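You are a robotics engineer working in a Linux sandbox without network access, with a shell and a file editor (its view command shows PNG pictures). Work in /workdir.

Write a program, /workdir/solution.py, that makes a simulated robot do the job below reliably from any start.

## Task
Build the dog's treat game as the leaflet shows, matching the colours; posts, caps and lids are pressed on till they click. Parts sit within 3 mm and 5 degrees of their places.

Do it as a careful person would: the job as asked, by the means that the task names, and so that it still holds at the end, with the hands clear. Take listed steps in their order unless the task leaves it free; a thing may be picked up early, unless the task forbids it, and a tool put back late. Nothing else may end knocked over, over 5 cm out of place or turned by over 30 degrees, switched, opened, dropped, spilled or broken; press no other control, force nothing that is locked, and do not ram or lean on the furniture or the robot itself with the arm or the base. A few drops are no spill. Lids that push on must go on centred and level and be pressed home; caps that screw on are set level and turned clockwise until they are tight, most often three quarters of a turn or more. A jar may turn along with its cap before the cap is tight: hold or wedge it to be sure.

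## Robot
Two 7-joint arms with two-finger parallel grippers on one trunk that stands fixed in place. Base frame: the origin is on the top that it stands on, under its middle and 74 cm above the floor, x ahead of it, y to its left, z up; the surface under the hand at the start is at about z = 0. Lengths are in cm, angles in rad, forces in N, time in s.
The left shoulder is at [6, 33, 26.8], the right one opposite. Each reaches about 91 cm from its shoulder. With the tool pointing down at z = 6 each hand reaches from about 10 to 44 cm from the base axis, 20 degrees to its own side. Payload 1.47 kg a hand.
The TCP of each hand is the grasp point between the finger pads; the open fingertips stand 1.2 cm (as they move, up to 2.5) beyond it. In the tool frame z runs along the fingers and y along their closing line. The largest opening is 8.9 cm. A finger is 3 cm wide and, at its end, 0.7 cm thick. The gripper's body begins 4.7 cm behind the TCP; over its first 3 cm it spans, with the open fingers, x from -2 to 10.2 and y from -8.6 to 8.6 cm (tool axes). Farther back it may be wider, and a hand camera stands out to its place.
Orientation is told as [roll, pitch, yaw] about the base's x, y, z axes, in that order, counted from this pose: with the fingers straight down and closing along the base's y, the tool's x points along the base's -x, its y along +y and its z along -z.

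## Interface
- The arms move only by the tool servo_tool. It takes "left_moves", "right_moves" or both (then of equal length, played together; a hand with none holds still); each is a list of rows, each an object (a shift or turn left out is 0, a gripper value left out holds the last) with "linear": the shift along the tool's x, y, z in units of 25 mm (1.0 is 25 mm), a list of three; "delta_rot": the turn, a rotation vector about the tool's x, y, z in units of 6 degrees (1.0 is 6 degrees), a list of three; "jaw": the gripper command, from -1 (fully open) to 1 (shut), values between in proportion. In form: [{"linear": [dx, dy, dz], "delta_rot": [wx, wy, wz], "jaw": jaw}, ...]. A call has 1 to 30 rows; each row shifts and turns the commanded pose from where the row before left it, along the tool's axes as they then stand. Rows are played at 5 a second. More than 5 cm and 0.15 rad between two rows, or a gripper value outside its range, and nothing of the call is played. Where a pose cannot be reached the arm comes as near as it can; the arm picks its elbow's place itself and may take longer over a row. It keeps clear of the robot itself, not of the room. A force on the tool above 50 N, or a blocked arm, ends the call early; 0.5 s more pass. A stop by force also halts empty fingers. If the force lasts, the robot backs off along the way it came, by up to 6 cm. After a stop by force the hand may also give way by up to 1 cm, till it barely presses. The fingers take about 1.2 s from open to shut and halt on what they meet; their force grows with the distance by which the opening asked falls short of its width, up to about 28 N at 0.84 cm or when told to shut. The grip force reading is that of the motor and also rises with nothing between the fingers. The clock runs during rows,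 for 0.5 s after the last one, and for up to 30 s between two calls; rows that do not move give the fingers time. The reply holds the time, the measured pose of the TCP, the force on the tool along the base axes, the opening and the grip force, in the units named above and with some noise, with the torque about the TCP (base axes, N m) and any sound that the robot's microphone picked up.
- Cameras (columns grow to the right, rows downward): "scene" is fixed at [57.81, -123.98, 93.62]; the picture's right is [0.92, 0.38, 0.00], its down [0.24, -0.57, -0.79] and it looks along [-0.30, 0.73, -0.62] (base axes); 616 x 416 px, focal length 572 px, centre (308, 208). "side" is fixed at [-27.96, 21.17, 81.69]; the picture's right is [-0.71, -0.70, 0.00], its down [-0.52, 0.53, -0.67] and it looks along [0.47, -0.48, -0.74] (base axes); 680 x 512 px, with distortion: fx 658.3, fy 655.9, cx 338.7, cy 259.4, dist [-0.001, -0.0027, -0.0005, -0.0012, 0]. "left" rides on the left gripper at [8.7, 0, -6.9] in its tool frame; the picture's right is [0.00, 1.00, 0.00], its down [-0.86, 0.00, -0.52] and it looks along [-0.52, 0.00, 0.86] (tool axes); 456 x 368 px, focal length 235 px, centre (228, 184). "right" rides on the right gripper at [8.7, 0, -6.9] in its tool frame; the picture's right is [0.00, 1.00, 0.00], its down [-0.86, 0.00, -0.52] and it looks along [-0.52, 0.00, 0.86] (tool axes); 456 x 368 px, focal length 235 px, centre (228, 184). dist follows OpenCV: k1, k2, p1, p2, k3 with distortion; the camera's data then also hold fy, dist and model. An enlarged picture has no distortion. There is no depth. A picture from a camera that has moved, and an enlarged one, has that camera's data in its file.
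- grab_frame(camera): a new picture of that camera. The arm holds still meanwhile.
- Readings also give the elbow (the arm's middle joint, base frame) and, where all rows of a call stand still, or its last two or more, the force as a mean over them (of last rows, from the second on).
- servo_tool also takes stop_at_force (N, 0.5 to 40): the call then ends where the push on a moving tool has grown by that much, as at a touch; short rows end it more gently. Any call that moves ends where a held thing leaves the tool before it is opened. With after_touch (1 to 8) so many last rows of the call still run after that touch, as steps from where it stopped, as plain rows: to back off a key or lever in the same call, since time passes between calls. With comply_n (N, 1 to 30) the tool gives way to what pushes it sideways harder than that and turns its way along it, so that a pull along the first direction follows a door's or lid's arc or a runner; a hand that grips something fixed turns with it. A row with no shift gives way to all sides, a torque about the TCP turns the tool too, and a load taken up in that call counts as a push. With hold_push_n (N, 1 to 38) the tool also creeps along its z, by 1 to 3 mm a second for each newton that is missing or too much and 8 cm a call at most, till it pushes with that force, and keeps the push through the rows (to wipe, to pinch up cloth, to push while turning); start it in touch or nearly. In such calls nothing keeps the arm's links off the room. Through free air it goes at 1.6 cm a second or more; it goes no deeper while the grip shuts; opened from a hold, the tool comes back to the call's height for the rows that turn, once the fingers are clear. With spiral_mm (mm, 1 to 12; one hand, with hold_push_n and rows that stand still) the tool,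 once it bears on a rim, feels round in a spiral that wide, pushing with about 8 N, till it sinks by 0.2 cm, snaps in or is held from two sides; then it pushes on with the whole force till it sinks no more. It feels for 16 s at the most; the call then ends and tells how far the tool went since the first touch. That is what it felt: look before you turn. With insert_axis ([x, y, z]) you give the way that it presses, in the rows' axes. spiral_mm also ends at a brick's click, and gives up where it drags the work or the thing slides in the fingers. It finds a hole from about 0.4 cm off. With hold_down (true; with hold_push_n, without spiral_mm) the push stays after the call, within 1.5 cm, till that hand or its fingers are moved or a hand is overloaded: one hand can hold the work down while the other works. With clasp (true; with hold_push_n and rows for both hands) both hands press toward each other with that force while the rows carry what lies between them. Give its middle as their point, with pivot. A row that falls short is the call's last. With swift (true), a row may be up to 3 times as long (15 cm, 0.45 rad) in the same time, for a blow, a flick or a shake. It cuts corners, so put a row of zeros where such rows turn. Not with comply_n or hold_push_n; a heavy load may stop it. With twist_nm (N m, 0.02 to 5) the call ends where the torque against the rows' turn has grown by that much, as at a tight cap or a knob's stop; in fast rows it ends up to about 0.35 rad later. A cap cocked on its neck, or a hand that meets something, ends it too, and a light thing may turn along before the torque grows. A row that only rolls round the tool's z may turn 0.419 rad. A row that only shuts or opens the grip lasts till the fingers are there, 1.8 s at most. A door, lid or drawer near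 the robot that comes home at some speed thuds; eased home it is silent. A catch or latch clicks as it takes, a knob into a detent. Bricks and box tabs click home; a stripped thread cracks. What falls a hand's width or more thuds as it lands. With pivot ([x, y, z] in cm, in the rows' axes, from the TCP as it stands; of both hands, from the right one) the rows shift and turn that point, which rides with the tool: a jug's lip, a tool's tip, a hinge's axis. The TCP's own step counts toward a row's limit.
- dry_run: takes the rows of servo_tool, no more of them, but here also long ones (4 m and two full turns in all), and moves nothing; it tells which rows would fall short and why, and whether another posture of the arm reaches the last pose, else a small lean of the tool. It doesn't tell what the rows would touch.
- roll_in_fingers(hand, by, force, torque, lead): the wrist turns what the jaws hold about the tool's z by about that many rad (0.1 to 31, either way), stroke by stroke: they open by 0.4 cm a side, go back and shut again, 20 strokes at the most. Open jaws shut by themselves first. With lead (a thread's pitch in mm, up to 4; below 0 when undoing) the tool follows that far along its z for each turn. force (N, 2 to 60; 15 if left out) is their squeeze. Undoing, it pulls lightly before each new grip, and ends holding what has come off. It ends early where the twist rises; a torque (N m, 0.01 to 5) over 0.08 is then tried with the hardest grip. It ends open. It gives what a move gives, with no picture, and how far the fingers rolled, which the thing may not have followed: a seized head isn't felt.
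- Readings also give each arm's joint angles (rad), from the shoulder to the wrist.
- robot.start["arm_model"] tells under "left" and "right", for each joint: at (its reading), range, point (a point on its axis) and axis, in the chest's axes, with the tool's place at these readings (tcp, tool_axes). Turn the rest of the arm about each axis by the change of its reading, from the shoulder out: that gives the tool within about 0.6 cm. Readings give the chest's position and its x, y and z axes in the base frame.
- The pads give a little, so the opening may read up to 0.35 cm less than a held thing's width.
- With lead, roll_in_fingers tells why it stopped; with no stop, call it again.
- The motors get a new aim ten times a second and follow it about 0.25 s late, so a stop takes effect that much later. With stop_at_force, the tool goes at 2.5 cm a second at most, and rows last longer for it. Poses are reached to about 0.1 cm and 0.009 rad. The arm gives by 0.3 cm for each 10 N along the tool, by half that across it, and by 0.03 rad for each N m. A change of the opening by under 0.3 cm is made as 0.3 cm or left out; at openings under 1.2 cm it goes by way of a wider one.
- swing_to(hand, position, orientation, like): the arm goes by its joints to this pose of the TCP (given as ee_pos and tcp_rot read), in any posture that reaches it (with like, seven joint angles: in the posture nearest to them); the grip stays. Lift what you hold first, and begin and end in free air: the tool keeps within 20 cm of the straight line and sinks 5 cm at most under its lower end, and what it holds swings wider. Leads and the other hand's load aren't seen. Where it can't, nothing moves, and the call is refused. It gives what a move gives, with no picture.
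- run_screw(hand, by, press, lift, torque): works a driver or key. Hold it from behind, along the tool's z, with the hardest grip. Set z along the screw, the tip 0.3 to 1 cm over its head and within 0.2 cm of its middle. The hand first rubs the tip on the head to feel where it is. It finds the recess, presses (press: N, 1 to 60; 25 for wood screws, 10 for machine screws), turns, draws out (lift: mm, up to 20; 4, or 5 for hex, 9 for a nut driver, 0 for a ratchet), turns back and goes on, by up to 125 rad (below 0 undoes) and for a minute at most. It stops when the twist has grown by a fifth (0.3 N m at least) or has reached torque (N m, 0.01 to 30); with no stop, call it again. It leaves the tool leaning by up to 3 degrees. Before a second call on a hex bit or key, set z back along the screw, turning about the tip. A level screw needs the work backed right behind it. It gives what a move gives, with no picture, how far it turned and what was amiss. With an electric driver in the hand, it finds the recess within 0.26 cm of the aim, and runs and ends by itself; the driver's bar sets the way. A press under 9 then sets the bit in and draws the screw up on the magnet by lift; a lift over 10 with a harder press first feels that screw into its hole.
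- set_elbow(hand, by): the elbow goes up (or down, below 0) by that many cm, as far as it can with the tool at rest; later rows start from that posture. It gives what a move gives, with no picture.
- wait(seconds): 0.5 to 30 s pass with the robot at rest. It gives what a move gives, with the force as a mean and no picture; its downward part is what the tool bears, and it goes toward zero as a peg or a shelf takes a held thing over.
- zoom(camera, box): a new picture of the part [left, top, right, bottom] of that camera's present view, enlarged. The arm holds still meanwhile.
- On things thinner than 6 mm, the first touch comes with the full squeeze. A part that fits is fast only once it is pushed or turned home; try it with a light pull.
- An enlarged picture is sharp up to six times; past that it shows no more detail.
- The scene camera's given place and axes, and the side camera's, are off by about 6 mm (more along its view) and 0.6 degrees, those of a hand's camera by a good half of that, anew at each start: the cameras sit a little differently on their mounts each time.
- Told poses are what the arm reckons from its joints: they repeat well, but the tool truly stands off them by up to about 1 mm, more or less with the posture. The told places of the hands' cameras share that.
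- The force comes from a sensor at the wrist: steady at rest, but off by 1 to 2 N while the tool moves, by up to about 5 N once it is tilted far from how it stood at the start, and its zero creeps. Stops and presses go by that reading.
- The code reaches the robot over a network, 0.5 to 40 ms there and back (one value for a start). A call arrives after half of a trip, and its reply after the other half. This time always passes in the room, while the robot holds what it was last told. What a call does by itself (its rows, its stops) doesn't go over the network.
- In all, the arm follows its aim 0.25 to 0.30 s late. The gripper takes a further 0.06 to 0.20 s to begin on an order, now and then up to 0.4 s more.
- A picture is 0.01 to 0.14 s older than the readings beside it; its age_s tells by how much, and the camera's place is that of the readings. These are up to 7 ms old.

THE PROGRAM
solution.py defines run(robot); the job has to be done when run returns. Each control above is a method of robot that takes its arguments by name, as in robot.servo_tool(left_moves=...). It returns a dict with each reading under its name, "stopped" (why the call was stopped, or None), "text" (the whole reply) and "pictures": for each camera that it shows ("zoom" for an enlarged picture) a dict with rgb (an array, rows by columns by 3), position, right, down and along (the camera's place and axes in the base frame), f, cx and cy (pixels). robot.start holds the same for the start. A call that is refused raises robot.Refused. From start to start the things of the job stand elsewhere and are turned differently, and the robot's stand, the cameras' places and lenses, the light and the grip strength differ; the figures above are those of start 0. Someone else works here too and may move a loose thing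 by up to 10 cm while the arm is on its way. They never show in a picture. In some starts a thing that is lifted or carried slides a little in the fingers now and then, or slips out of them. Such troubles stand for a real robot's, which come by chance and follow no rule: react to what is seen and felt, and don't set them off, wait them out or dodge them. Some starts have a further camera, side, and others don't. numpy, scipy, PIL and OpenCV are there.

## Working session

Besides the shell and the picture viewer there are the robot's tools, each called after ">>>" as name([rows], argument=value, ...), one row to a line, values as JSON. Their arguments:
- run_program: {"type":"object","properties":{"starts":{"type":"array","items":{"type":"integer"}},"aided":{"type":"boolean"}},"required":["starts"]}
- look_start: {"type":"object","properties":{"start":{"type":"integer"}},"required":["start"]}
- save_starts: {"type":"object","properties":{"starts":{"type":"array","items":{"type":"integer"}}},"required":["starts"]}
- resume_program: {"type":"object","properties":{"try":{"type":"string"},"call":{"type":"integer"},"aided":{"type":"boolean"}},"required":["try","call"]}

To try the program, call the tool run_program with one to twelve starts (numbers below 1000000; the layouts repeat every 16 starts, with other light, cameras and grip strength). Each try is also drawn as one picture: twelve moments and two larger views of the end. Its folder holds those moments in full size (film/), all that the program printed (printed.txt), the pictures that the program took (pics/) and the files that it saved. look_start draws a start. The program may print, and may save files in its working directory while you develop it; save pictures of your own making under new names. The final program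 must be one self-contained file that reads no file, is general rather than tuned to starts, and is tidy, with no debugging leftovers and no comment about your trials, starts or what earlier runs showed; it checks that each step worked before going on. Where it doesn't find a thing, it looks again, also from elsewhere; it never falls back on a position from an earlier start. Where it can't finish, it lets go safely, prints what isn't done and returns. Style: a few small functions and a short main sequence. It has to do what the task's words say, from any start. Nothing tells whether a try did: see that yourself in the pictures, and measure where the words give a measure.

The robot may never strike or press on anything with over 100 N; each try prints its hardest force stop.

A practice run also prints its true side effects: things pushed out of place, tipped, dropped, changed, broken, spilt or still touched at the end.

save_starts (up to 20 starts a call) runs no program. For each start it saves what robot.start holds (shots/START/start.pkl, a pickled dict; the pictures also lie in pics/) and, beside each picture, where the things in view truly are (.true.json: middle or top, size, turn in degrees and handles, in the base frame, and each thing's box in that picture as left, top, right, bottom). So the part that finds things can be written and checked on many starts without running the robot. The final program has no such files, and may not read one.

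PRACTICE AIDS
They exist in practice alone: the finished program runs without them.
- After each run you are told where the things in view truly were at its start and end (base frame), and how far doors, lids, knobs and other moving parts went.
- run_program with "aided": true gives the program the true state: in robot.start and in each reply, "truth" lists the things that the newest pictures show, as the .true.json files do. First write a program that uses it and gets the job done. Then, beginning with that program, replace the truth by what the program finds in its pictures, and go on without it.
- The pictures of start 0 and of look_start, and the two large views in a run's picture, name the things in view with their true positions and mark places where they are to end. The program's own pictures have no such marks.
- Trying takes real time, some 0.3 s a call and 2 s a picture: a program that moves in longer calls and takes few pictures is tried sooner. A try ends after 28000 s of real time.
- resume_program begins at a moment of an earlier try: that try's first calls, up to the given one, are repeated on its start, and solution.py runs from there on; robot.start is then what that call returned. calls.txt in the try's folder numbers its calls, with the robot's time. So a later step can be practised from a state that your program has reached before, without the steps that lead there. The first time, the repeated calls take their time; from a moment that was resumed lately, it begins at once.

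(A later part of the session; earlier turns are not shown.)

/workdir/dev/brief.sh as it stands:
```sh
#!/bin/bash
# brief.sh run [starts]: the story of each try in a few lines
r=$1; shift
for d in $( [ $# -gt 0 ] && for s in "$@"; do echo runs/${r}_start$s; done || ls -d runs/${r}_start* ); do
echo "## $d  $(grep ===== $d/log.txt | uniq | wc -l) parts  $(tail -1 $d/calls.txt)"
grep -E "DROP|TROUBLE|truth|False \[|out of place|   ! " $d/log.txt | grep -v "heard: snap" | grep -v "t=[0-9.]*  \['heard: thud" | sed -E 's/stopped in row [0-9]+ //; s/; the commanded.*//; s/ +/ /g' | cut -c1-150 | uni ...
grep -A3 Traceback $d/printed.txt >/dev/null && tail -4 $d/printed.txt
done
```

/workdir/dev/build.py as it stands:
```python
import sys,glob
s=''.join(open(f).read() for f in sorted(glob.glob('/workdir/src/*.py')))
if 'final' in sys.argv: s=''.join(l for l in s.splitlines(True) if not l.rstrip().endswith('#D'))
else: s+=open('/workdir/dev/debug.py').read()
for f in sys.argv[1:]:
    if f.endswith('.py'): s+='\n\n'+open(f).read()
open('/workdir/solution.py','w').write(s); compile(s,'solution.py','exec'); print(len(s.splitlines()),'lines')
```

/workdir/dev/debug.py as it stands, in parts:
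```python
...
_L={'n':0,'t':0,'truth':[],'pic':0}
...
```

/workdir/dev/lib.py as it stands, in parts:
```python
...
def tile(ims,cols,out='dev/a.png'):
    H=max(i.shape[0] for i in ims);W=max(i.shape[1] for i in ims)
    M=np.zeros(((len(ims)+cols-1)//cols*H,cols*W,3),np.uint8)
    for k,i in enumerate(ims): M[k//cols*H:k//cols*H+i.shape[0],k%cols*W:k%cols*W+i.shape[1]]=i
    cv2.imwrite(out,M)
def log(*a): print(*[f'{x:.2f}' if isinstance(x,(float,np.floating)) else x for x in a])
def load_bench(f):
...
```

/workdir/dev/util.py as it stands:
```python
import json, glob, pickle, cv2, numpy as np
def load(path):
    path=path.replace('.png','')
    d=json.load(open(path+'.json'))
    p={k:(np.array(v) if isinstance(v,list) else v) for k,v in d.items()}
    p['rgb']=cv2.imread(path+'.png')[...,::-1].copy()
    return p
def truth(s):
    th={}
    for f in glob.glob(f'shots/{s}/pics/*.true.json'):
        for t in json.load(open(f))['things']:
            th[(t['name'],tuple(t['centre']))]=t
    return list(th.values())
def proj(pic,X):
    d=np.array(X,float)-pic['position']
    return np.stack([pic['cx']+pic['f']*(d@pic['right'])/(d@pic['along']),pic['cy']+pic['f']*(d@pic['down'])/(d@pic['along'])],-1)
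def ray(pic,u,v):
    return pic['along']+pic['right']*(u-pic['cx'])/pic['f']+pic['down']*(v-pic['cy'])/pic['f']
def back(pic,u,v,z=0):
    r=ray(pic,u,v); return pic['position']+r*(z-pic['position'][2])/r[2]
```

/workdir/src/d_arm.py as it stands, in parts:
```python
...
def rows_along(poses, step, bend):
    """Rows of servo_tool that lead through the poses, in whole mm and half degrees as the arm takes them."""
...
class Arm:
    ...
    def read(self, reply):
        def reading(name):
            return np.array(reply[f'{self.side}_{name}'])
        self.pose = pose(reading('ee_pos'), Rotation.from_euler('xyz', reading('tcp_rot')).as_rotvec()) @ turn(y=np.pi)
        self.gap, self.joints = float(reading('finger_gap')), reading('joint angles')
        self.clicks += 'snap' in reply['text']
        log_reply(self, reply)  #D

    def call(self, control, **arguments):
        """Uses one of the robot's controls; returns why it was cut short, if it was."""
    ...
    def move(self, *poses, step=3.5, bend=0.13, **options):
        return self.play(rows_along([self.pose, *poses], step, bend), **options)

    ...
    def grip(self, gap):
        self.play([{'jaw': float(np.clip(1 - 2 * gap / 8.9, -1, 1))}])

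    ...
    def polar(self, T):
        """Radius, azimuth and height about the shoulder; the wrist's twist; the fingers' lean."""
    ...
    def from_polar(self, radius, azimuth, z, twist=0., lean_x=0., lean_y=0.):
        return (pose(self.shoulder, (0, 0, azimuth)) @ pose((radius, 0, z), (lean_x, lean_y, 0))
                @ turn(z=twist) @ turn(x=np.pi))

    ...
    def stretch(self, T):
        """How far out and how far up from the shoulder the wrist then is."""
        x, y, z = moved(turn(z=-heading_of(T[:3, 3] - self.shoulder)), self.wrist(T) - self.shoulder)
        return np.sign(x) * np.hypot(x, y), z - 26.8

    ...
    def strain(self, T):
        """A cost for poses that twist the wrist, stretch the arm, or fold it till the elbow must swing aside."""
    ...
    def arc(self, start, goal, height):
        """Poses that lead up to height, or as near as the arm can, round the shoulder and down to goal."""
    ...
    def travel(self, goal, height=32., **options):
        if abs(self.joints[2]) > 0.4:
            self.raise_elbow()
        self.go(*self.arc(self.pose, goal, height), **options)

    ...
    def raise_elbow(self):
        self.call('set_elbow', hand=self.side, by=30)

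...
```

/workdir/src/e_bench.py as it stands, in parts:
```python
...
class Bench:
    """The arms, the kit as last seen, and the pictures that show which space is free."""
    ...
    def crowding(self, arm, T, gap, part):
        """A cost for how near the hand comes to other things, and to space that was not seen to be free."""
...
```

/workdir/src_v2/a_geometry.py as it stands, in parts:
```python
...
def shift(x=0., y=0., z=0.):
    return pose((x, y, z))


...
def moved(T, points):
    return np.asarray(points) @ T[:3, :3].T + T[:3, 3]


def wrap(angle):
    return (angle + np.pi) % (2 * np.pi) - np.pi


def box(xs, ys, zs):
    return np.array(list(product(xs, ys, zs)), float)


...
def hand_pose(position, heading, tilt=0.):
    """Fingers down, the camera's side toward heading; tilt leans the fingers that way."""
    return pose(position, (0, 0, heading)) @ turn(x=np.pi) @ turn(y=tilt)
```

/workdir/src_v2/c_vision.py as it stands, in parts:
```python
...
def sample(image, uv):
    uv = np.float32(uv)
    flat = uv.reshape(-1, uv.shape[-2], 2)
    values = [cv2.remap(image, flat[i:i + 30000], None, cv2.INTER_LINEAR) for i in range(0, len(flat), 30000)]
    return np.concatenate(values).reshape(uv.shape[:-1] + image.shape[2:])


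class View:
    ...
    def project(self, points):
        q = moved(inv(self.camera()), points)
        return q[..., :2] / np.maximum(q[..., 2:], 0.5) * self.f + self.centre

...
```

View /workdir/dev/m0.png

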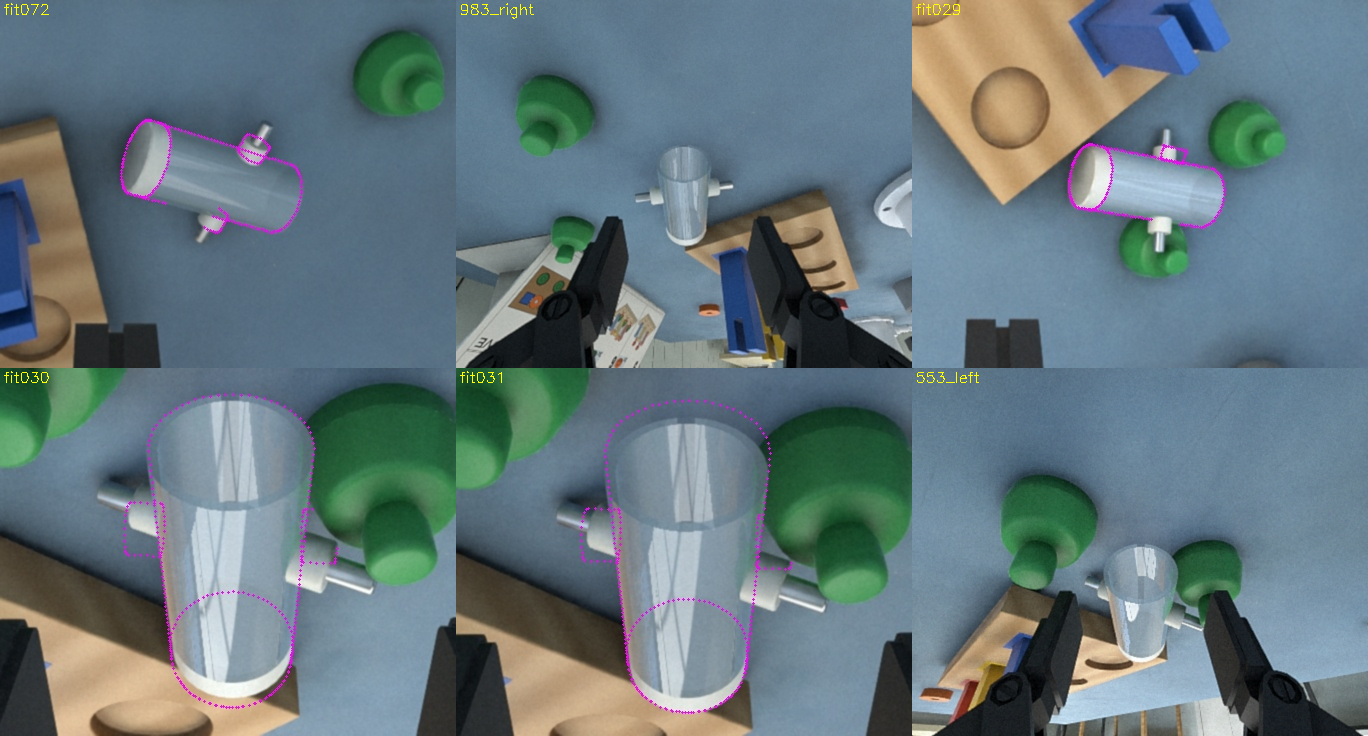

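```bash
cd /workdir; bash dev/brief.sh 018 12 | sed -n '/DROP orange/,$p' | head -60 | cut -c1-130;  bash dev/brief.sh 018 7 | sed -n '/DROP green/,$p' | head -30 | cut -c1-130
```

```text
DROP orange lid 6 [44.14 -5.7 21.42]
TROUBLE 7 t=1290.0 orange lid test drop
 truth orange lid [ 0.05 -0.06 0.03] 180 179
plan orange lid right 32.25 False [46.86 0.62 2.63 1.21 0.97 -0.39] [42. 0.6 3.42 0. -0. 0.52]
plan orange lid right 32.15 False [46.76 0.62 2.77 1.2 0.97 -0.4 ] [42. 0.6 3.42 0. -0. 0.52]
plan orange lid right 20.00 False [39.3 0.6 3.56 -0.01 0. 0. ] [42. 0.6 3.56 -0. -0. -0. ]
plan orange lid right 20.03 False [39.35 0.61 3.73 -0.03 0. 0. ] [42. 0.6 3.56 0. -0. 0. ]
plan orange lid right 19.98 False [42.07 0.6 3.56 0. 0. -0. ] [42. 0.6 3.56 -0. -0. -0. ]
plan orange lid right 20.01 False [42.02 0.62 3.75 -0.01 0. 0. ] [42. 0.6 3.56 -0. -0. -0. ]
plan orange lid right 20.00 False [42. 0.6 3.56 0. 0. 0. ] [42. 0.6 3.56 0. -0. 0. ]
plan orange lid right 20.00 False [42. 0.6 3.68 0. 0. 0. ] [42. 0.6 3.56 -0. -0. -0. ]
plan orange lid right 20.01 False [41.87 0.6 3.56 0. 0. 0. ] [42. 0.6 3.56 -0. -0. -0. ]
plan orange lid right 20.01 False [41.87 0.6 3.69 0. 0. 0. ] [42. 0.6 3.56 -0. -0. -0. ]
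plan orange lid right 20.00 False [41.97 0.6 3.56 0. 0. 0. ] [42. 0.6 3.56 -0. -0. -0. ]
plan orange lid right 20.01 False [41.94 0.6 3.68 0. 0. 0. ] [42. 0.6 3.56 -0. -0. -0. ]
TROUBLE 8 t=1544.3 orange lid it did not stand up
 truth orange lid [ 0.1 -0.02 0.12] 90 91
plan orange lid right 11.21 False [44.72 0.59 3.41 0.01 -0.01 0.52] [49. 1.3 2.63 0. -0. -1.05]
plan orange lid right 19.81 False [42.23 0.59 3.69 0.01 -0. -0. ] [42. 0.6 3.59 -0. -0. -0. ]
plan orange lid right 19.92 False [42.1 0.59 3.79 0.01 -0. -0. ] [42. 0.6 3.57 -0. -0. -0. ]
plan orange lid right 19.90 False [41.98 0.6 3.57 -0. -0. -0. ] [42. 0.6 3.57 -0. -0. -0. ]
plan orange lid right 19.98 False [41.99 0.59 3.76 0.01 -0. 0. ] [42. 0.6 3.56 0. -0. 0. ]
plan orange lid right 19.98 False [42.08 0.6 3.56 -0. -0. 0. ] [42. 0.6 3.56 0. -0. 0. ]
plan orange lid right 20.01 False [42.09 0.61 3.74 -0.01 -0. -0. ] [42. 0.6 3.56 -0. -0. -0. ]
plan orange lid right 20.00 False [42.03 0.6 3.56 -0. -0. -0. ] [42. 0.6 3.56 -0. -0. -0. ]
plan orange lid right 20.02 False [42.03 0.6 3.74 0. 0. -0. ] [42. 0.6 3.56 -0. -0. -0. ]
plan orange lid right 20.02 False [42.07 0.6 3.56 0. 0. -0. ] [42. 0.6 3.56 -0. -0. -0. ]
plan orange lid right 20.03 False [42.08 0.61 3.74 -0.01 -0. 0. ] [42. 0.6 3.56 0. -0. 0. ]
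plan orange lid right 20.07 False [41.98 0.6 3.56 0. -0. -0. ] [42. 0.6 3.56 -0. -0. -0. ]
plan orange lid right 20.05 False [41.96 0.59 3.72 0.01 -0. 0. ] [42. 0.6 3.56 0. -0. 0. ]
TROUBLE 9 t=1788.5 orange lid it did not stand up
 truth orange lid [ 0.06 -0.07 0.1 ] 90 90
plan orange lid right 10.91 False [44.73 0.6 3.43 0.01 -0. 0.52] [49. 1.3 2.59 0. -0. -1.05]
plan orange lid right 20.07 False [42.16 0.6 3.66 -0.01 -0. -0. ] [42. 0.6 3.56 -0. -0. -0. ]
plan orange lid right 20.03 False [42.09 0.6 3.75 -0. 0. -0. ] [42. 0.6 3.56 -0. -0. -0. ]
plan orange lid right 20.04 False [41.93 0.6 3.56 0. -0. -0. ] [42. 0.6 3.56 -0. -0. -0. ]
plan orange lid right 20.04 False [41.93 0.61 3.7 -0. -0. -0. ] [42. 0.6 3.56 0. -0. 0. ]
plan orange lid right 20.03 False [42.11 0.6 3.56 0.01 -0. -0. ] [42. 0.6 3.56 0. -0. 0. ]
plan orange lid right 20.02 False [42.11 0.61 3.74 -0. -0. -0. ] [42. 0.6 3.56 -0. -0. -0. ]
plan orange lid right 20.00 False [42.02 0.6 3.56 0. -0. -0. ] [42. 0.6 3.56 -0. -0. -0. ]
plan orange lid right 20.02 False [41.96 0.58 3.74 0.02 -0. -0. ] [42. 0.6 3.56 -0. -0. -0. ]
plan orange lid right 20.01 False [41.99 0.6 3.56 0. -0. -0. ] [42. 0.6 3.56 -0. -0. -0. ]
plan orange lid right 20.02 False [42.01 0.6 3.72 0. -0. -0. ] [42. 0.6 3.56 -0. -0. -0. ]
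plan orange lid right 20.01 False [42. 0.6 3.56 0. -0. -0. ] [42. 0.6 3.56 -0. -0. -0. ]
plan orange lid right 20.03 False [42.02 0.6 3.75 0.01 -0. 0. ] [42. 0.6 3.56 0. -0. 0. ]
TROUBLE 10 t=2034.1 orange lid it did not stand up
 truth orange lid [ 0.08 -0.02 0.09] 90 90
plan orange lid right 10.92 False [44.66 0.59 3.42 0.01 -0. 0.52] [49. 1.3 2.59 0. -0. -1.05]
plan orange lid right 20.00 False [42.1 0.6 3.67 0.01 0. 0. ] [42. 0.6 3.56 0. -0. 0. ]
plan orange lid right 20.01 False [41.99 0.6 3.77 0.01 0. 0. ] [42. 0.6 3.56 -0. -0. -0. ]
plan orange lid right 20.00 False [41.96 0.6 3.56 -0.01 0. 0. ] [42. 0.6 3.56 -0. -0. -0. ]
plan orange lid right 32.61 False [40.28 0.56 2.77 1.74 1.04 0.17] [42. 0.6 3.42 0. -0. 0.52]
 ! t=2130.7 (right hand): the arm was blocked (hand on something outside)
TROUBLE 11 t=2130.7 orange lid (right hand): the arm was blocked (hand on something outside)
 truth orange lid [0.12 0.03 0.01] 180 179
plan orange lid right 32.60 False [40.48 0.6 2.62 -2.07 -0.92 0.51] [42. 0.6 3.42 0. -0. 0.52]
plan orange lid right 32.58 False [40.57 0.61 2.75 -2.07 -0.92 0.51] [42. 0.6 3.42 0. -0. 0.52]
plan orange lid right 20.03 False [39.24 0.6 3.56 0.01 -0. -0. ] [42. 0.6 3.56 -0. -0. -0. ]
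plan orange lid right 20.05 False [39.19 0.6 3.75 -0.01 -0. -0. ] [42. 0.6 3.56 0. -0. 0. ]
plan orange lid right 20.06 False [41.86 0.6 3.56 -0. -0. -0. ] [42. 0.6 3.56 -0. -0. -0. ]
DROP green cup 7 [ 37.19 -56.83 23.31]
TROUBLE 7 t=1452.2 green cup test drop
 truth green cup [-0.01 0.01 -0.16] 0 2
plan green cup right 1.74 False [40.81 -0.59 5.93 0.07 -0. -0. ] [36. -0.52 5.85 -0. -0. 0.04]
plan green cup right 1.67 False [40.95 -0.59 5.71 0.12 -0. -0. ] [36. -0.52 5.8 -0. -0. -0. ]
plan green cup right 1.47 False [36.08 -0.52 5.8 0. -0. -0. ] [36. -0.52 5.8 -0. -0. 0. ]
plan green cup right 1.48 False [36.09 -0.52 5.72 -0.14 -0. 0. ] [36. -0.52 5.8 -0. -0. -0. ]
plan green cup right 1.47 False [36.07 -0.52 5.8 0. -0. -0. ] [36. -0.52 5.8 -0. -0. 0. ]
plan green cup right 1.48 False [36.06 -0.52 5.68 0.1 0. 0. ] [36. -0.52 5.8 -0. -0. -0. ]
plan green cup right 1.47 False [35.94 -0.52 5.8 0. -0. -0. ] [36. -0.52 5.8 -0. -0. 0. ]
plan green cup right 1.48 False [35.97 -0.52 5.67 -0.19 -0. 0. ] [36. -0.52 5.8 -0. -0. -0. ]
plan green cup right 1.47 False [35.96 -0.52 5.8 0. -0. -0. ] [36. -0.52 5.8 -0. -0. 0. ]
plan green cup right 1.48 False [35.95 -0.52 5.73 0.18 -0. -0. ] [36. -0.52 5.8 -0. -0. -0. ]
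plan green cup right 1.47 False [35.97 -0.52 5.8 -0.01 -0. 0. ] [36. -0.52 5.8 -0. -0. 0. ]
plan green cup right 1.47 False [36.02 -0.52 5.72 0.02 0. 0. ] [36. -0.52 5.8 -0. -0. -0. ]
TROUBLE 8 t=1771.8 green cup it did not stand up
 truth green cup [-0.04 -0.03 -0.18] 0 1
plan green cup right 1.53 False [36.01 -0.52 5.84 0.02 -0. -0. ] [36. -0.52 5.81 -0. -0. -0.01]
plan green cup right 1.52 False [36.02 -0.52 5.74 0.12 0. 0. ] [36. -0.52 5.81 -0. -0. -0.01]
plan green cup right 1.47 False [36.03 -0.52 5.8 -0. -0. 0. ] [36. -0.52 5.8 -0. -0. 0. ]
plan green cup right 1.48 False [35.97 -0.52 5.67 -0.21 -0. 0. ] [36. -0.52 5.8 -0. -0. -0. ]
plan green cup right 1.47 False [36.04 -0.52 5.8 0. -0. -0. ] [36. -0.52 5.8 -0. -0. 0. ]
plan green cup right 1.48 False [36.04 -0.52 5.7 0.19 0. 0. ] [36. -0.52 5.8 -0. -0. -0. ]
plan green cup right 1.47 False [36.14 -0.52 5.8 0. -0. -0. ] [36. -0.52 5.8 -0. -0. 0. ]
plan green cup right 1.49 False [36.19 -0.52 5.71 -0.19 -0. 0. ] [36. -0.52 5.8 -0. -0. -0. ]
plan green cup right 1.47 False [36.07 -0.52 5.8 0. -0. -0. ] [36. -0.52 5.8 -0. -0. 0. ]
plan green cup right 1.47 False [36.07 -0.52 5.7 0.14 -0. -0. ] [36. -0.52 5.8 -0. -0. -0. ]
plan green cup right 1.47 False [36.13 -0.52 5.8 -0. -0. 0. ] [36. -0.52 5.8 -0. -0. 0. ]
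plan green cup right 1.48 False [36.13 -0.52 5.71 0.16 -0. -0. ] [36. -0.52 5.8 -0. -0. -0. ]
TROUBLE 9 t=2094.9 green cup it did not stand up
```

```bash
cd /workdir; cat > dev/t8.py <<'E'
exec(open('/workdir/dev/lib.py').read())
b,p,tr=load_bench(sys.argv[1]); arm=b.arms[1]; arm.mishaps=[]
seat=b.seat(p); print(p,seat[:3,3],arm.polar(seat)[:2])
for tilt in (0,0.15,0.3,0.45,0.6,0.75,0.9,-0.15,-0.3,-0.52):
    row=[]
    for tw in np.arange(-2.7,2.8,0.3):
        az=arm.polar(seat)[1]
        T=hand_pose(seat[:3,3]+(0,0,3.3+1.4*abs(np.sin(tilt))),az+tw,tilt)@shift(z=-2.5)
        s=arm.strain(T); c=b.crowding(arm,T,2.9,p); o=arm.stretch(T)
        row.append(f"{np.hypot(*o)*np.sign(o[0]):3.0f}{'*' if s==np.inf else ' '}{min(c,99):<2.0f}")
    print(f'{tilt:5.2f}',*row)
E
python3 dev/t8.py runs/018_start7/trouble8.pkl; for s in 12 14 10 13 2; do echo $s; grep -E "^plan green cup .* True" runs/018_start$s/log.txt | cut -c1-150 | awk 'NR%2==0'; done
```

```text
green cup [ 18.43 -31.44   1.79] [12.53  0.12]
 0.00   7*3    7*6    7*5    7*4    7*5    7*2    7*39   7*79   7*99   7*99   7*99   7*99   7*6    7*3    7*5    7*3    7*1    7*1    7*1 
 0.15  11*74  10*76  10*42   9*5    8*2    7*0    6*35   5*36   5*99   4*99   5*78   5*75   6*3    7*2    8*37   9*39  10*5   10*38  11*38
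 0.30  15*99  14 99  12 99  11 5    9*1    7*0    5*1    4*1   -4*2   -4*2   -4*2    4*2    5*2    7*2    9*38  11 76  12 42  14 99  15*99
 0.45  18 99  17 99  15 99  13 4   11 0    8*0    6*1   -4*1   -5*2   -6*2   -5*2   -4*2    6*2    8*3   11 38  13 76  15 99  17 99  18 99
 0.60  22 99  20 99  18 99  16 3   13 0   10*0    7*1   -4*2   -5*3    7*3   -5*2   -4*2    7*2   10*3   13 39  16 76  18 99  20 99  22 99
 0.75  25*99  24 99  22 99  19 3   16 0   12 0   -9*1   -5*2   -4*3   -4*3   -4*3   -5*3   -9*2   12 3   16 37  19 79  22 99  24 99  25*99
 0.90  28*99  27 99  25 99  22 2   19 0   15 0  -11*2   -8*3   -6*4   -5*4   -6*4   -8*4  -11*3   15 2   19 37  22 81  25 99  27 99  28*99
-0.15   5*2    5*2    6*3    7*4    8*39   9*38  10*42  11 81  11 99  11 99  11 99  11 99  10*43   9*6    8*4    7*1    6*0    5*1    5*1 
-0.30  -4*3    4*2    6*2    8*4   10*73  12 76  13 99  14 99  15 99  15 99  15 99  14 99  13 99  12 40  10*2    8*0    6*0    4*1   -4*2 
-0.52  -4*4   -5*2    7*2   10 5   13 73  16 88  18 99  19 99  20 99  20 99  20 99  19 99  18 99  16 44  13 1   10 0    7*1   -5*2   -4*3 
12
plan green cup right 1.62 True [34.93 -0.75  5.7  -0.27 -0.    0.  ] [22.29  0.98  7.65  1.83 -0.   -0.  ]
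plan green cup right 7.78 True [27.27 -0.47  5.98  1.39  0.59 -0.11] [16.84  0.61  8.04 -1.47 -0.6  -0.06]
plan green cup right 7.81 True [27.14 -0.47  5.84  1.46  0.6  -0.07] [16.84  0.61  8.04 -1.47 -0.6  -0.06]
plan green cup right 8.06 True [28.16 -0.45  6.19 -0.07  0.04  0.52] [16.83  0.61  7.96  1.67 -0.51 -0.05]
plan green cup right 8.02 True [28.1  -0.45  5.92 -0.16  0.09  0.51] [16.83  0.61  7.96  1.67 -0.51 -0.05]
plan green cup right 6.86 True [48.08 -0.74  6.09  0.09  0.04 -0.45] [16.18 -0.04  8.08  1.8   0.44  0.1 ]
14
plan green cup right 1.94 True [43.23 -0.88  5.72 -0.19  0.   -0.  ] [21.28  0.85  7.66  1.74 -0.   -0.  ]
plan green cup right 1.96 True [43.18 -0.88  5.64  0.13  0.    0.  ] [21.28  0.85  7.66  1.74 -0.   -0.  ]
plan green cup right 2.94 True [54.73  1.3   5.73 -1.19  0.   -0.  ] [21.22  0.86  7.69  1.74 -0.   -0.  ]
plan green cup right 7.52 True [34.56 -0.34  5.96  0.56  0.32 -0.51] [15.34  0.49  8.04 -1.56 -0.59 -0.01]
plan green cup right 7.51 True [32.62 -0.08  5.97 -0.67  0.32  0.41] [14.16 -0.26  8.12 -1.34  0.51  0.13]
10
13
2
plan green cup right 1.77 True [41.37 -0.6   5.69 -0.15 -0.    0.  ] [25.5   0.87  7.65  1.87  0.   -0.  ]
plan green cup right 4.29 True [22.59 -0.73  5.7  -0.3  -0.    0.  ] [20.35  0.52  7.71  2.23  0.    0.  ]
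plan green cup right 5.41 True [43.06 -0.84  5.92  0.11 -0.03  0.3 ] [18.99  0.01  7.96 -1.45  0.3   0.03]
```

```bash
cd /workdir; grep -A60 "TROUBLE 8" runs/018_start7/log.txt | grep -E "no reach|plan" | head -20 | cut -c1-150; grep -E "^plan green cup .* True" runs/018_start7/log.txt | cut -c1-150; grep -A12 -E "t=1771.8" runs/018_start7/moves.txt | cut -c1-150|head -3
```

```text
no reach right 9.15 [35.26 -0.53  6.11  0.55  0.4  -0.64] [12.41  0.2   7.89 -1.48 -0.76 -0.07]
no reach right 9.19 [35.13 -0.52  6.11  0.02  0.01 -0.75] [12.41  0.2   7.89 -1.48 -0.76 -0.07]
no reach right 9.27 [35.25 -0.51  6.11 -0.52 -0.38 -0.65] [12.41  0.2   7.89 -1.48 -0.75 -0.07]
no reach right 9.42 [35.6  -0.54  6.11  1.08  0.67 -0.35] [12.41  0.2   7.89 -1.48 -0.75 -0.07]
no reach right 9.55 [35.58 -0.5   6.11 -1.05 -0.66 -0.36] [12.41  0.2   7.89 -1.48 -0.75 -0.07]
no reach right 9.82 [36.05 -0.54  6.11  1.61  0.75  0.04] [12.41  0.2   7.89 -1.48 -0.75 -0.07]
no reach right 10.18 [36.02 -0.49  6.11 -1.58 -0.75  0.01] [12.41  0.19  7.9  -1.48 -0.74 -0.07]
no reach right 10.32 [36.49 -0.54  6.11  2.13  0.63  0.41] [12.41  0.19  7.89 -1.48 -0.74 -0.07]
no reach right 10.34 [35.28 -0.52  6.18  0.02  0.01 -0.6 ] [12.43  0.18  7.96 -1.47 -0.61 -0.06]
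no reach right 10.38 [35.39 -0.53  6.18  0.55  0.32 -0.51] [12.43  0.18  7.96 -1.47 -0.61 -0.06]
no reach right 10.50 [35.38 -0.51  6.18 -0.52 -0.3  -0.52] [12.43  0.18  7.96 -1.47 -0.6  -0.06]
no reach right 10.65 [35.67 -0.54  6.18  1.08  0.53 -0.28] [12.43  0.18  7.96 -1.47 -0.6  -0.06]
no reach right 10.71 [36.46 -0.5   6.11 -2.1  -0.64  0.38] [12.41  0.19  7.9  -1.48 -0.74 -0.07]
no reach right 10.80 [35.65 -0.5   6.18 -1.05 -0.52 -0.29] [12.43  0.18  7.96 -1.47 -0.6  -0.06]
no reach right 10.86 [36.78 -0.51  6.11 -2.61 -0.38  0.65] [12.41  0.19  7.9  -1.48 -0.73 -0.07]
no reach right 10.88 [36.8  -0.53  6.11  2.64  0.35  0.66] [12.41  0.19  7.9  -1.48 -0.74 -0.07]
no reach right 11.06 [36.05 -0.54  6.18  1.6   0.6   0.03] [12.43  0.18  7.96 -1.47 -0.6  -0.06]
no reach right 11.35 [36.02 -0.5   6.18 -1.57 -0.6   0.01] [12.43  0.18  7.96 -1.47 -0.59 -0.06]
no reach right 11.57 [36.41 -0.54  6.18  2.12  0.5   0.32] [12.43  0.18  7.96 -1.47 -0.59 -0.06]
no reach right 11.71 [36.66 -0.52  6.18  0.02 -0.01  0.52] [12.44  0.17  7.97  1.68 -0.51 -0.06]
plan green cup right 1.89 True [21.64 -0.72  5.78  0.18  0.    0.  ] [26.42  0.87  7.7   1.51  0.   -0.  ]
plan green cup right 1.96 True [21.82 -0.72  5.89  0.18 -0.03  0.15] [26.43  0.88  7.88  1.5  -0.15  0.01]
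plan green cup right 3.87 True [30.95 -0.43  6.06  0.22 -0.07  0.29] [18.46  0.66  7.98  1.2  -0.28  0.11]
plan green cup right 3.88 True [30.93 -0.43  5.94  0.   -0.    0.3 ] [18.45  0.66  7.98  1.2  -0.28  0.11]
plan green cup right 10.76 True [36.58 -0.5   6.11 -2.15 -0.62  0.42] [12.42  0.2   7.94 -1.48 -0.73 -0.07]
t=1771.8 right p=[37.21, -50.75, 14.23] F=[1.5, 0.1, 0.1] gap=3.46 q=[-0.318, -0.255, -0.197, 2.567, -0.072, 0.822, 0.054] el=[3.39, -33.2, 56.51]  []
t=1773.9 right p=[37.22, -50.76, 14.19] F=[1.5, 0.1, 0.0] gap=3.46 q=[-0.318, -0.253, -0.199, 2.567, -0.07, 0.822, 0.054] el=[3.41, -33.3, 56.5]  []
t=1774.9 right p=[37.21, -50.76, 14.19] F=[1.4, 0.2, 0.0] gap=4.97 q=[-0.318, -0.253, -0.199, 2.567, -0.07, 0.822, 0.054] el=[3.5, -33.3, 56.49]  []
```

```bash
cd /workdir; for s in 9 14 12; do echo "## $s"; grep -B2 -A1 "was blocked" runs/018_start$s/moves.txt | cut -c1-215; grep -B6 "TROUBLE.*was blocked" runs/018_start$s/log.txt | grep -E "plan|carry|TROUBLE" | cut -c1-150; done
```

```text
## 9
t=340.2 right p=[34.84, 13.97, 18.95] F=[0.5, 0.1, -3.6] gap=3.0 q=[1.119, 0.396, -0.103, 2.585, -0.005, -1.098, 0.042] el=[13.5, -18.69, 51.8]  []
t=341.1 right p=[34.83, 13.94, 18.98] F=[0.4, 0.3, -3.6] gap=3.0 q=[1.119, 0.394, -0.105, 2.587, -0.005, -1.094, 0.042] el=[13.52, -18.79, 51.89]  []
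t=344.5 right p=[34.81, 14.0, 13.15] F=[0.4, 0.1, -3.7] gap=3.0 q=[1.103, 0.639, -0.084, 2.508, 0.003, -1.283, 0.049] el=[16.21, -13.81, 47.22] stopped in row 4 (right hand): the arm was blocked (forearm on somethin
t=346.5 right p=[34.81, 14.0, 13.15] F=[0.5, 0.2, -3.7] gap=3.0 q=[1.103, 0.639, -0.084, 2.506, 0.003, -1.283, 0.049] el=[16.21, -13.81, 47.22]  ['the right forearm leant on something, up to 7 N', 'hardest press of 
plan yellow post right 8.48 False [37.17  1.02  2.98  0.   -0.    0.3 ] [55.    1.02 11.06 -0.   -0.   -1.27]
carry 33
TROUBLE 3 t=344.5 yellow post stopped in row 4 (right hand): the arm was blocked (forearm on something outside); the commanded pose is now the measure
## 14
t=1929.8 right p=[31.67, 8.69, 10.92] F=[-0.9, -0.5, -0.8] gap=4.99 q=[1.562, 0.522, -0.592, 2.731, -0.143, -1.105, 0.318] el=[9.11, -14.6, 50.01]  []
t=1930.8 right p=[31.62, 8.71, 10.93] F=[-0.8, -0.5, -1.1] gap=4.99 q=[1.391, 0.475, -0.401, 2.735, -0.094, -1.093, 0.204] el=[11.21, -16.01, 50.7]  []
t=1932.0 right p=[31.7, 8.72, 10.4] F=[-1.2, -0.3, -0.8] gap=4.99 q=[1.384, 0.506, -0.394, 2.724, -0.087, -1.121, 0.211] el=[11.4, -15.29, 50.1] stopped in row 2 (right hand): the arm was blocked (forearm on somethi
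t=1934.1 right p=[31.7, 8.72, 10.4] F=[-1.0, -0.3, -0.9] gap=4.99 q=[1.384, 0.506, -0.394, 2.724, -0.087, -1.121, 0.211] el=[11.4, -15.29, 50.1]  ['the right forearm leant on something, up to 9 N', 'hardest press of
--
t=2501.7 right p=[31.67, 8.81, 11.16] F=[-1.0, -0.4, -1.0] gap=4.96 q=[1.808, 0.62, -0.857, 2.724, -0.211, -1.11, 0.508] el=[5.21, -12.8, 48.71]  ['hardest press of base, trunk or arm so far: 52 N', 'stops so far: 1
t=2503.0 right p=[31.67, 8.76, 11.2] F=[-0.8, -0.4, -0.9] gap=4.96 q=[1.304, 0.445, -0.298, 2.738, -0.052, -1.077, 0.138] el=[12.0, -16.9, 51.1]  ['hardest press of base, trunk or arm so far: 52 N', 'stops so far: 1
t=2504.4 right p=[31.75, 8.79, 10.33] F=[-1.1, -0.3, -1.0] gap=4.96 q=[1.299, 0.492, -0.291, 2.723, -0.047, -1.114, 0.148] el=[12.39, -15.8, 50.19] stopped in row 2 (right hand): the arm was blocked (forearm on some
t=2506.4 right p=[31.75, 8.79, 10.33] F=[-1.2, -0.5, -1.0] gap=4.96 q=[1.299, 0.492, -0.291, 2.723, -0.045, -1.114, 0.148] el=[12.39, -15.8, 50.19]  ['the right forearm leant on something, up to 10 N', 'hardest pres
plan orange lid right 32.45 False [42.6   0.59  3.1  -0.09  0.05  0.52] [49.    1.02  3.03 -0.   -0.   -1.05]
carry 21.17
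TROUBLE 11 t=1932.0 orange lid stopped in row 2 (right hand): the arm was blocked (forearm on something outside); the commanded pose is now the measur
plan green cup right 15.91 False [35.97  1.05  2.91 -0.92  0.41  0.32] [49.    1.02  3.17 -0.   -0.   -1.05]
carry 21.00
TROUBLE 15 t=2504.4 green cup stopped in row 2 (right hand): the arm was blocked (forearm on something outside); the commanded pose is now the measure
## 12
t=2114.6 right p=[40.6, -9.32, 12.52] F=[0.6, 0.2, -0.3] gap=6.97 q=[0.347, -0.017, 0.251, 2.381, 0.007, 0.777, -0.002] el=[9.89, -30.22, 56.18]  []
t=2124.1 right p=[40.6, -9.32, 12.53] F=[0.7, 0.1, -0.3] gap=6.97 q=[0.347, -0.017, 0.251, 2.381, 0.007, 0.777, -0.002] el=[9.89, -30.22, 56.18]  []
t=2130.7 right p=[46.12, -17.36, 15.14] F=[0.6, 0.2, -0.4] gap=6.97 q=[0.065, 0.48, -0.093, 1.824, 0.723, 1.676, -2.602] el=[24.1, -32.31, 50.39] stopped in row 30 (right hand): the arm was blocked (hand on somethin
t=2132.7 right p=[46.13, -17.35, 15.18] F=[0.6, 0.3, -0.4] gap=6.97 q=[0.065, 0.478, -0.093, 1.824, 0.724, 1.676, -2.602] el=[24.1, -32.31, 50.39]  ['stops so far: 1']
plan orange lid right 32.61 False [40.28  0.56  2.77  1.74  1.04  0.17] [42.    0.6   3.42  0.   -0.    0.52]
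TROUBLE 11 t=2130.7 orange lid stopped in row 30 (right hand): the arm was blocked (hand on something outside); the commanded pose is now the measured
```

View /workdir/runs/018_start14/film.png

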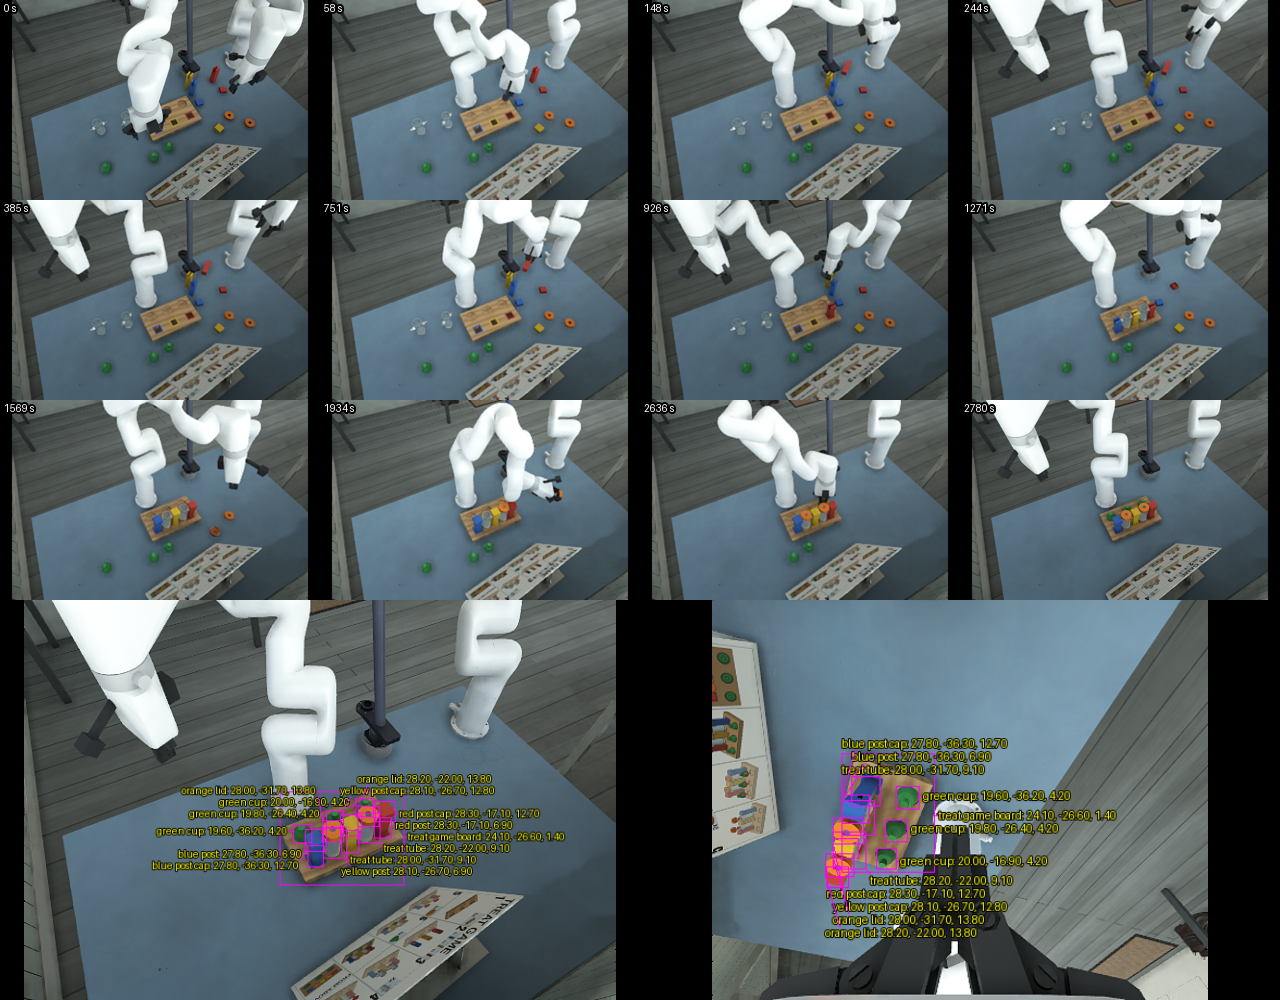

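```bash
cd /workdir; cat > dev/t9.py <<'E'
exec(open('/workdir/dev/lib.py').read())
ims=[]
for f in sys.argv[1:]:
    b,p,tr=load_bench(f)
    xs,ys=np.arange(100,-20,-0.5),np.arange(80,-100,-0.5)
    im=np.zeros((len(xs),len(ys),3),np.uint8)
    for c,z in enumerate((2,14,25)):
        P=box(xs,ys,[z]).reshape(len(xs),len(ys),3)
        im[...,c]=255*(sum(sample(v.free,v.project(P)) for v in b.overviews)>=0.5)
    im=im//2+60
    for t in [b.board,*b.parts]:
        if t.pose is not None:
            q=moved(t.pose,t.corners); cv2.polylines(im,[cv2.convexHull(np.int32(np.c_[(80-q[:,1])*2,(100-q[:,0])*2]))],True,(0,0,0))
    for a in b.arms: cv2.circle(im,(int((80-a.shoulder[1])*2),188),13,(0,0,255))
    cv2.putText(im,f[9:17],(3,14),0,0.5,(0,255,255),1); ims.append(im)
tile(ims,3)
E
python3 dev/t9.py runs/018_start{3,7,9,10,12,14}/trouble1.pkl
cat > dev/x4.py <<'E'
def run(robot):
    b=Bench(robot); L,R=b.arms
    for a in b.arms: a.move(shift(z=10)@a.pose); a.grip(2)
    L.travel(L.from_polar(28,0.25,45),42)
    R.travel(R.from_polar(35,-0.5,30),42); R.raise_elbow()
    def dry(poses):
        t=robot.dry_run(right_moves=rows_along([R.pose,*poses],100,3))['text']
        return 'ok' if 'every row is in reach' in t else t[:420].replace('\n',' ')
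    for r in (10.5,12.4,14):
      for tilt,tw in ((0,0),(0,-1.5),(0,2.2),(0.3,-1.5),(0.45,-1.5),(0.6,-1.5),(0.75,-1.5),(0.75,-1.8),(-0.52,1.7),(0.75,1.5)):
        T=hand_pose(R.from_polar(r,0.2,8)[:3,3],0.2+tw,tilt)
        log(r,tilt,tw,dry(R.arc(R.pose,T,30)))
    R.travel(R.from_polar(25,0.2,30),30)
    for like in ([0.2,-0.6,0,2.4,3.0,-1.0,0],[0.2,-0.6,0,2.4,-3.0,-1.0,0]):
      for tw in (-1.5,1.5,2.5):
        try:
            T=R.from_polar(16,0.2,30,tw)
            R.call('swing_to',hand='right',position=T[:3,3].tolist(),orientation=[0,0,float(wrap(0.2+tw+np.pi))],like=like[:6]+[float(wrap(-tw+np.pi))])
            log('swung',like[4],tw,R.joints,R.polar(R.pose),_L['t'])
            for r in (10.5,12.4,14): log('  ',r,dry([R.from_polar(r,0.2,30,tw),R.from_polar(r,0.2,8,tw)]))
        except Trouble as t: log('refused',like[4],tw,t)
E
python3 dev/build.py dev/x4.py
```

```text
1326 lines
```

View /workdir/dev/a.png

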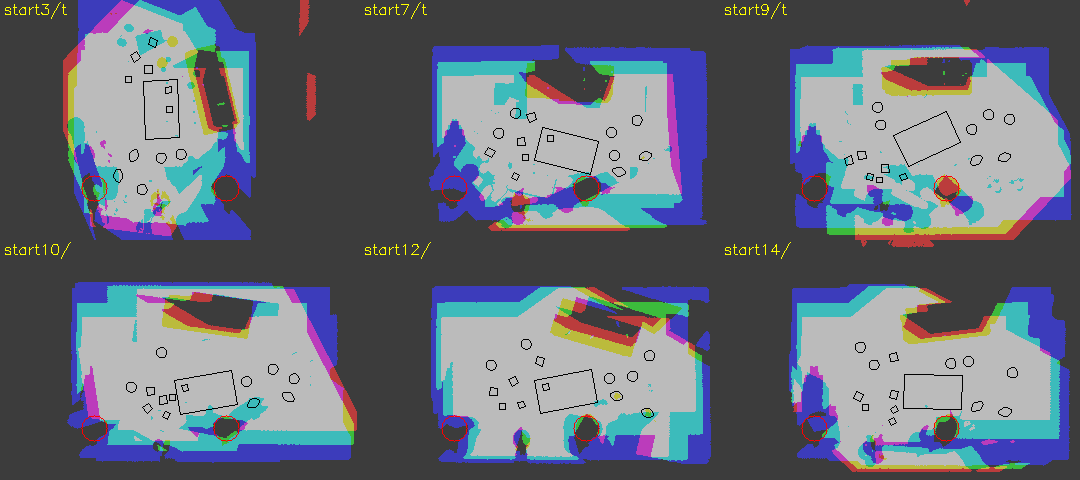

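>>> run_program(starts=[7], aided=true)

```text
start 7: the program ran to its end; ended at 41 s after 56 calls; force stops 0; side effects: none; picture: runs/019_start7/film.png
truly, at the start (base frame, cm): treat game board middle [24.6, -23.3, 1.4], turned -103.0 degrees; green cup middle [33.8, -45.8, 2.3], turned 106.0 degrees; green cup middle [22.3, -47.2, 2.3], turned 97.0 degrees; green cup middle [39.9, -58.5, 2.3], turned 108.0 degrees; treat tube middle [14.1, -49.5, 5.0], turned -105.0 degrees; treat tube middle [21.9, -62.7, 5.0], turned -78.0 degrees; red post middle [12.3, 11.4, 6.0], turned -73.0 degrees; red post cap middle [23.7, 15.0, 1.0], turned -122.0 degrees; yellow post middle [11.7, 2.5, 6.0], turned -120.0 degrees; yellow post cap middle [41.4, -5.9, 1.0], turned -70.0 degrees; blue post middle [21.4, -2.9, 6.0], turned -90.0 degrees; blue post cap middle [29.1, -0.6, 1.0], turned -88.0 degrees; orange lid middle [43.2, 2.1, 0.8], turned 85.0 degrees; orange lid middle [33.4, 10.6, 0.8], turned 118.0 degrees; leaflet middle [59.7, -24.2, 13.3], turned -93.0 degrees
truly, at the end (base frame, cm): treat game board middle [24.6, -23.3, 1.4], turned -103.0 degrees; green cup middle [33.8, -45.8, 2.3], turned 106.0 degrees; green cup middle [22.3, -47.2, 2.3], turned 97.0 degrees; green cup middle [39.9, -58.5, 2.3], turned 108.0 degrees; treat tube middle [14.1, -49.5, 5.0], turned -105.0 degrees; treat tube middle [21.9, -62.7, 5.0], turned -78.0 degrees; red post middle [12.3, 11.4, 6.0], turned -73.0 degrees; red post cap middle [23.7, 15.0, 1.0], turned -122.0 degrees; yellow post middle [11.7, 2.5, 6.0], turned -120.0 degrees; yellow post cap middle [41.4, -5.9, 1.0], turned -70.0 degrees; blue post middle [21.4, -2.9, 6.0],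 turned -90.0 degrees; blue post cap middle [29.1, -0.6, 1.0], turned -88.0 degrees; orange lid middle [43.2, 2.1, 0.8], turned 85.0 degrees; orange lid middle [33.4, 10.6, 0.8], turned 118.0 degrees; leaflet middle [59.7, -24.2, 13.3], turned -93.0 degrees
```

```bash
cd /workdir; cut -c1-330 runs/019_start7/log.txt
```

```text
10.50 0 0 right hand would fall short: row 10 (row 10: the arm would meet the robot's body; short by 15.1 cm and 0.0 rad; no clear posture reaches the last pose from here; it does with the tool turned by [-0.209, 0.14, 0.0] rad about the base axes)
10.50 0 -1.50 right hand would fall short: row 10 (row 10: the arm would meet the robot's body; short by 19.2 cm and 0.0 rad; no clear posture reaches the last pose from here)
10.50 0 2.20 right hand would fall short: row 10 (row 10: the arm would meet the robot's body; short by 17.6 cm and 0.0 rad; no clear posture reaches the last pose from here)
10.50 0.30 -1.50 right hand would fall short: row 10 (row 10: the arm would meet the robot's body; short by 19.8 cm and 0.0 rad; no clear posture reaches the last pose from here)
10.50 0.45 -1.50 right hand would fall short: row 10 (row 10: the arm would meet the robot's body; short by 20.4 cm and 0.0 rad; no clear posture reaches the last pose from here)
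10.50 0.60 -1.50 right hand would fall short: row 10 (row 10: the arm would meet the robot's body; short by 20.6 cm and 0.0 rad; no clear posture reaches the last pose from here)
10.50 0.75 -1.50 right hand would fall short: row 10 (row 10: the arm would meet the robot's body; short by 19.7 cm and 0.0 rad; no clear posture reaches the last pose from here)
10.50 0.75 -1.80 right hand would fall short: row 10 (row 10: the arm would meet the robot's body; short by 10.5 cm and 0.0 rad; no clear posture reaches the last pose from here)
10.50 -0.52 1.70 right hand would fall short: row 10 (row 10: the arm would meet the robot's body; short by 20.4 cm and 0.0 rad; no clear posture reaches the last pose from here)
10.50 0.75 1.50 right hand would fall short: row 10 (row 10: the arm would meet the robot's body; short by 21.2 cm and 0.0 rad; no clear posture reaches the last pose from here)
12.40 0 0 right hand would fall short: row 10 (row 10: the arm would meet the robot's body; short by 6.6 cm and 0.0 rad; no clear posture reaches the last pose from here; it does with the tool turned by [-0.209, 0.14, 0.0] rad about the base axes)
12.40 0 -1.50 right hand would fall short: row 10 (row 10: the arm would meet the robot's body; short by 17.6 cm and 0.0 rad; no clear posture reaches the last pose from here; it does with the tool turned by [-0.227, 0.122, 0.0] rad about the base axes)
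12.40 0 2.20 right hand would fall short: row 10 (row 10: the arm would meet the robot's body; short by 12.1 cm and 0.0 rad; another posture of the arm reaches the last pose)
12.40 0.30 -1.50 right hand would fall short: row 10 (row 10: the arm would meet the robot's body; short by 16.4 cm and 0.0 rad; no clear posture reaches the last pose from here; it does with the tool turned by [-0.227, 0.122, -0.052] rad about the base axes)
12.40 0.45 -1.50 right hand would fall short: row 10 (row 10: the arm would meet the robot's body; short by 16.5 cm and 0.0 rad; no clear posture reaches the last pose from here; it does with the tool turned by [-0.227, 0.105, -0.087] rad about the base axes)
12.40 0.60 -1.50 right hand would fall short: row 10 (row 10: the arm would meet the robot's body; short by 16.0 cm and 0.0 rad; no clear posture reaches the last pose from here; it does with the tool turned by [-0.227, 0.105, -0.105] rad about the base axes)
12.40 0.75 -1.50 right hand would fall short: row 10 (row 10: the arm would meet the robot's body; short by 10.2 cm and 0.0 rad; no clear posture reaches the last pose from here; it does with the tool turned by [-0.244, -0.07, 0.0] rad about the base axes)
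12.40 0.75 -1.80 ok
12.40 -0.52 1.70 right hand would fall short: row 10 (row 10: the arm would meet the robot's body; short by 18.7 cm and 0.0 rad; no clear posture reaches the last pose from here; it does with the tool turned by [-0.07, 0.209, -0.14] rad about the base axes)
12.40 0.75 1.50 right hand would fall short: row 10 (row 10: the arm would meet the robot's body; short by 10.5 cm and 0.0 rad; no clear posture reaches the last pose from here; it does with the tool turned by [-0.017, 0.192, 0.175] rad about the base axes)
14 0 0 right hand would fall short: row 10 (row 10: joint 2, 4 at its end (1 is at the shoulder); short by 2.1 cm and 0.0 rad; another posture of the arm reaches the last pose)
14 0 -1.50 right hand would fall short: row 10 (row 10: joint 2, 4 at its end (1 is at the shoulder); short by 2.1 cm and 0.0 rad; another posture of the arm reaches the last pose)
14 0 2.20 right hand would fall short: row 10 (row 10: joint 2, 4 at its end (1 is at the shoulder); short by 2.0 cm and 0.0 rad; another posture of the arm reaches the last pose)
14 0.30 -1.50 ok
14 0.45 -1.50 ok
14 0.60 -1.50 ok
14 0.75 -1.50 ok
14 0.75 -1.80 ok
14 -0.52 1.70 ok
14 0.75 1.50 ok
swung 3.00 -1.50 [ 0.63 -0.61 -0.23  2.36  3.01 -1.37 -1.38] [15.98  0.2  30.   -1.5   0.   -0.  ] 34.50
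   10.50 right hand would fall short: row 2 (row 2: the arm would meet the robot's body; short by 19.9 cm and 0.0 rad; no clear posture reaches the last pose from here)
   12.40 right hand would fall short: row 2 (row 2: the arm would meet the robot's body; short by 18.4 cm and 0.0 rad; no clear posture reaches the last pose from here; it does with the tool turned by [-0.07, 0.244, 0.0] rad about the base axes)
   14 ok
swung 3.00 1.50 [ 0.46 -0.58 -0.14  2.36  3.06 -1.37  1.8 ] [16.01  0.2  30.04  1.5  -0.    0.  ] 39.00
   10.50 right hand would fall short: row 2 (row 2: the arm would meet the robot's body; short by 19.8 cm and 0.0 rad; no clear posture reaches the last pose from here)
   12.40 right hand would fall short: row 2 (row 2: the arm would meet the robot's body; short by 18.2 cm and 0.0 rad; no clear posture reaches the last pose from here; it does with the tool turned by [-0.035, 0.262, 0.0] rad about the base axes)
   14 ok
swung 3.00 2.50 [ 0.5  -0.59 -0.16  2.36  3.05 -1.37  0.83] [16.01  0.2  30.01  2.5   0.   -0.  ] 40.90
   10.50 right hand would fall short: row 2 (row 2: the arm would meet the robot's body; short by 18.2 cm and 0.0 rad; no clear posture reaches the last pose from here)
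   12.40 right hand would fall short: row 2 (row 2: the arm would meet the robot's body; short by 14.0 cm and 0.0 rad; no clear posture reaches the last pose from here; it does with the tool turned by [-0.244, 0.105, 0.0] rad about the base axes)
   14 ok
refused -3.00 -1.50 it found no way there; nothing moved
refused -3.00 1.50 it found no way there; nothing moved
refused -3.00 2.50 it found no way there; nothing moved
```

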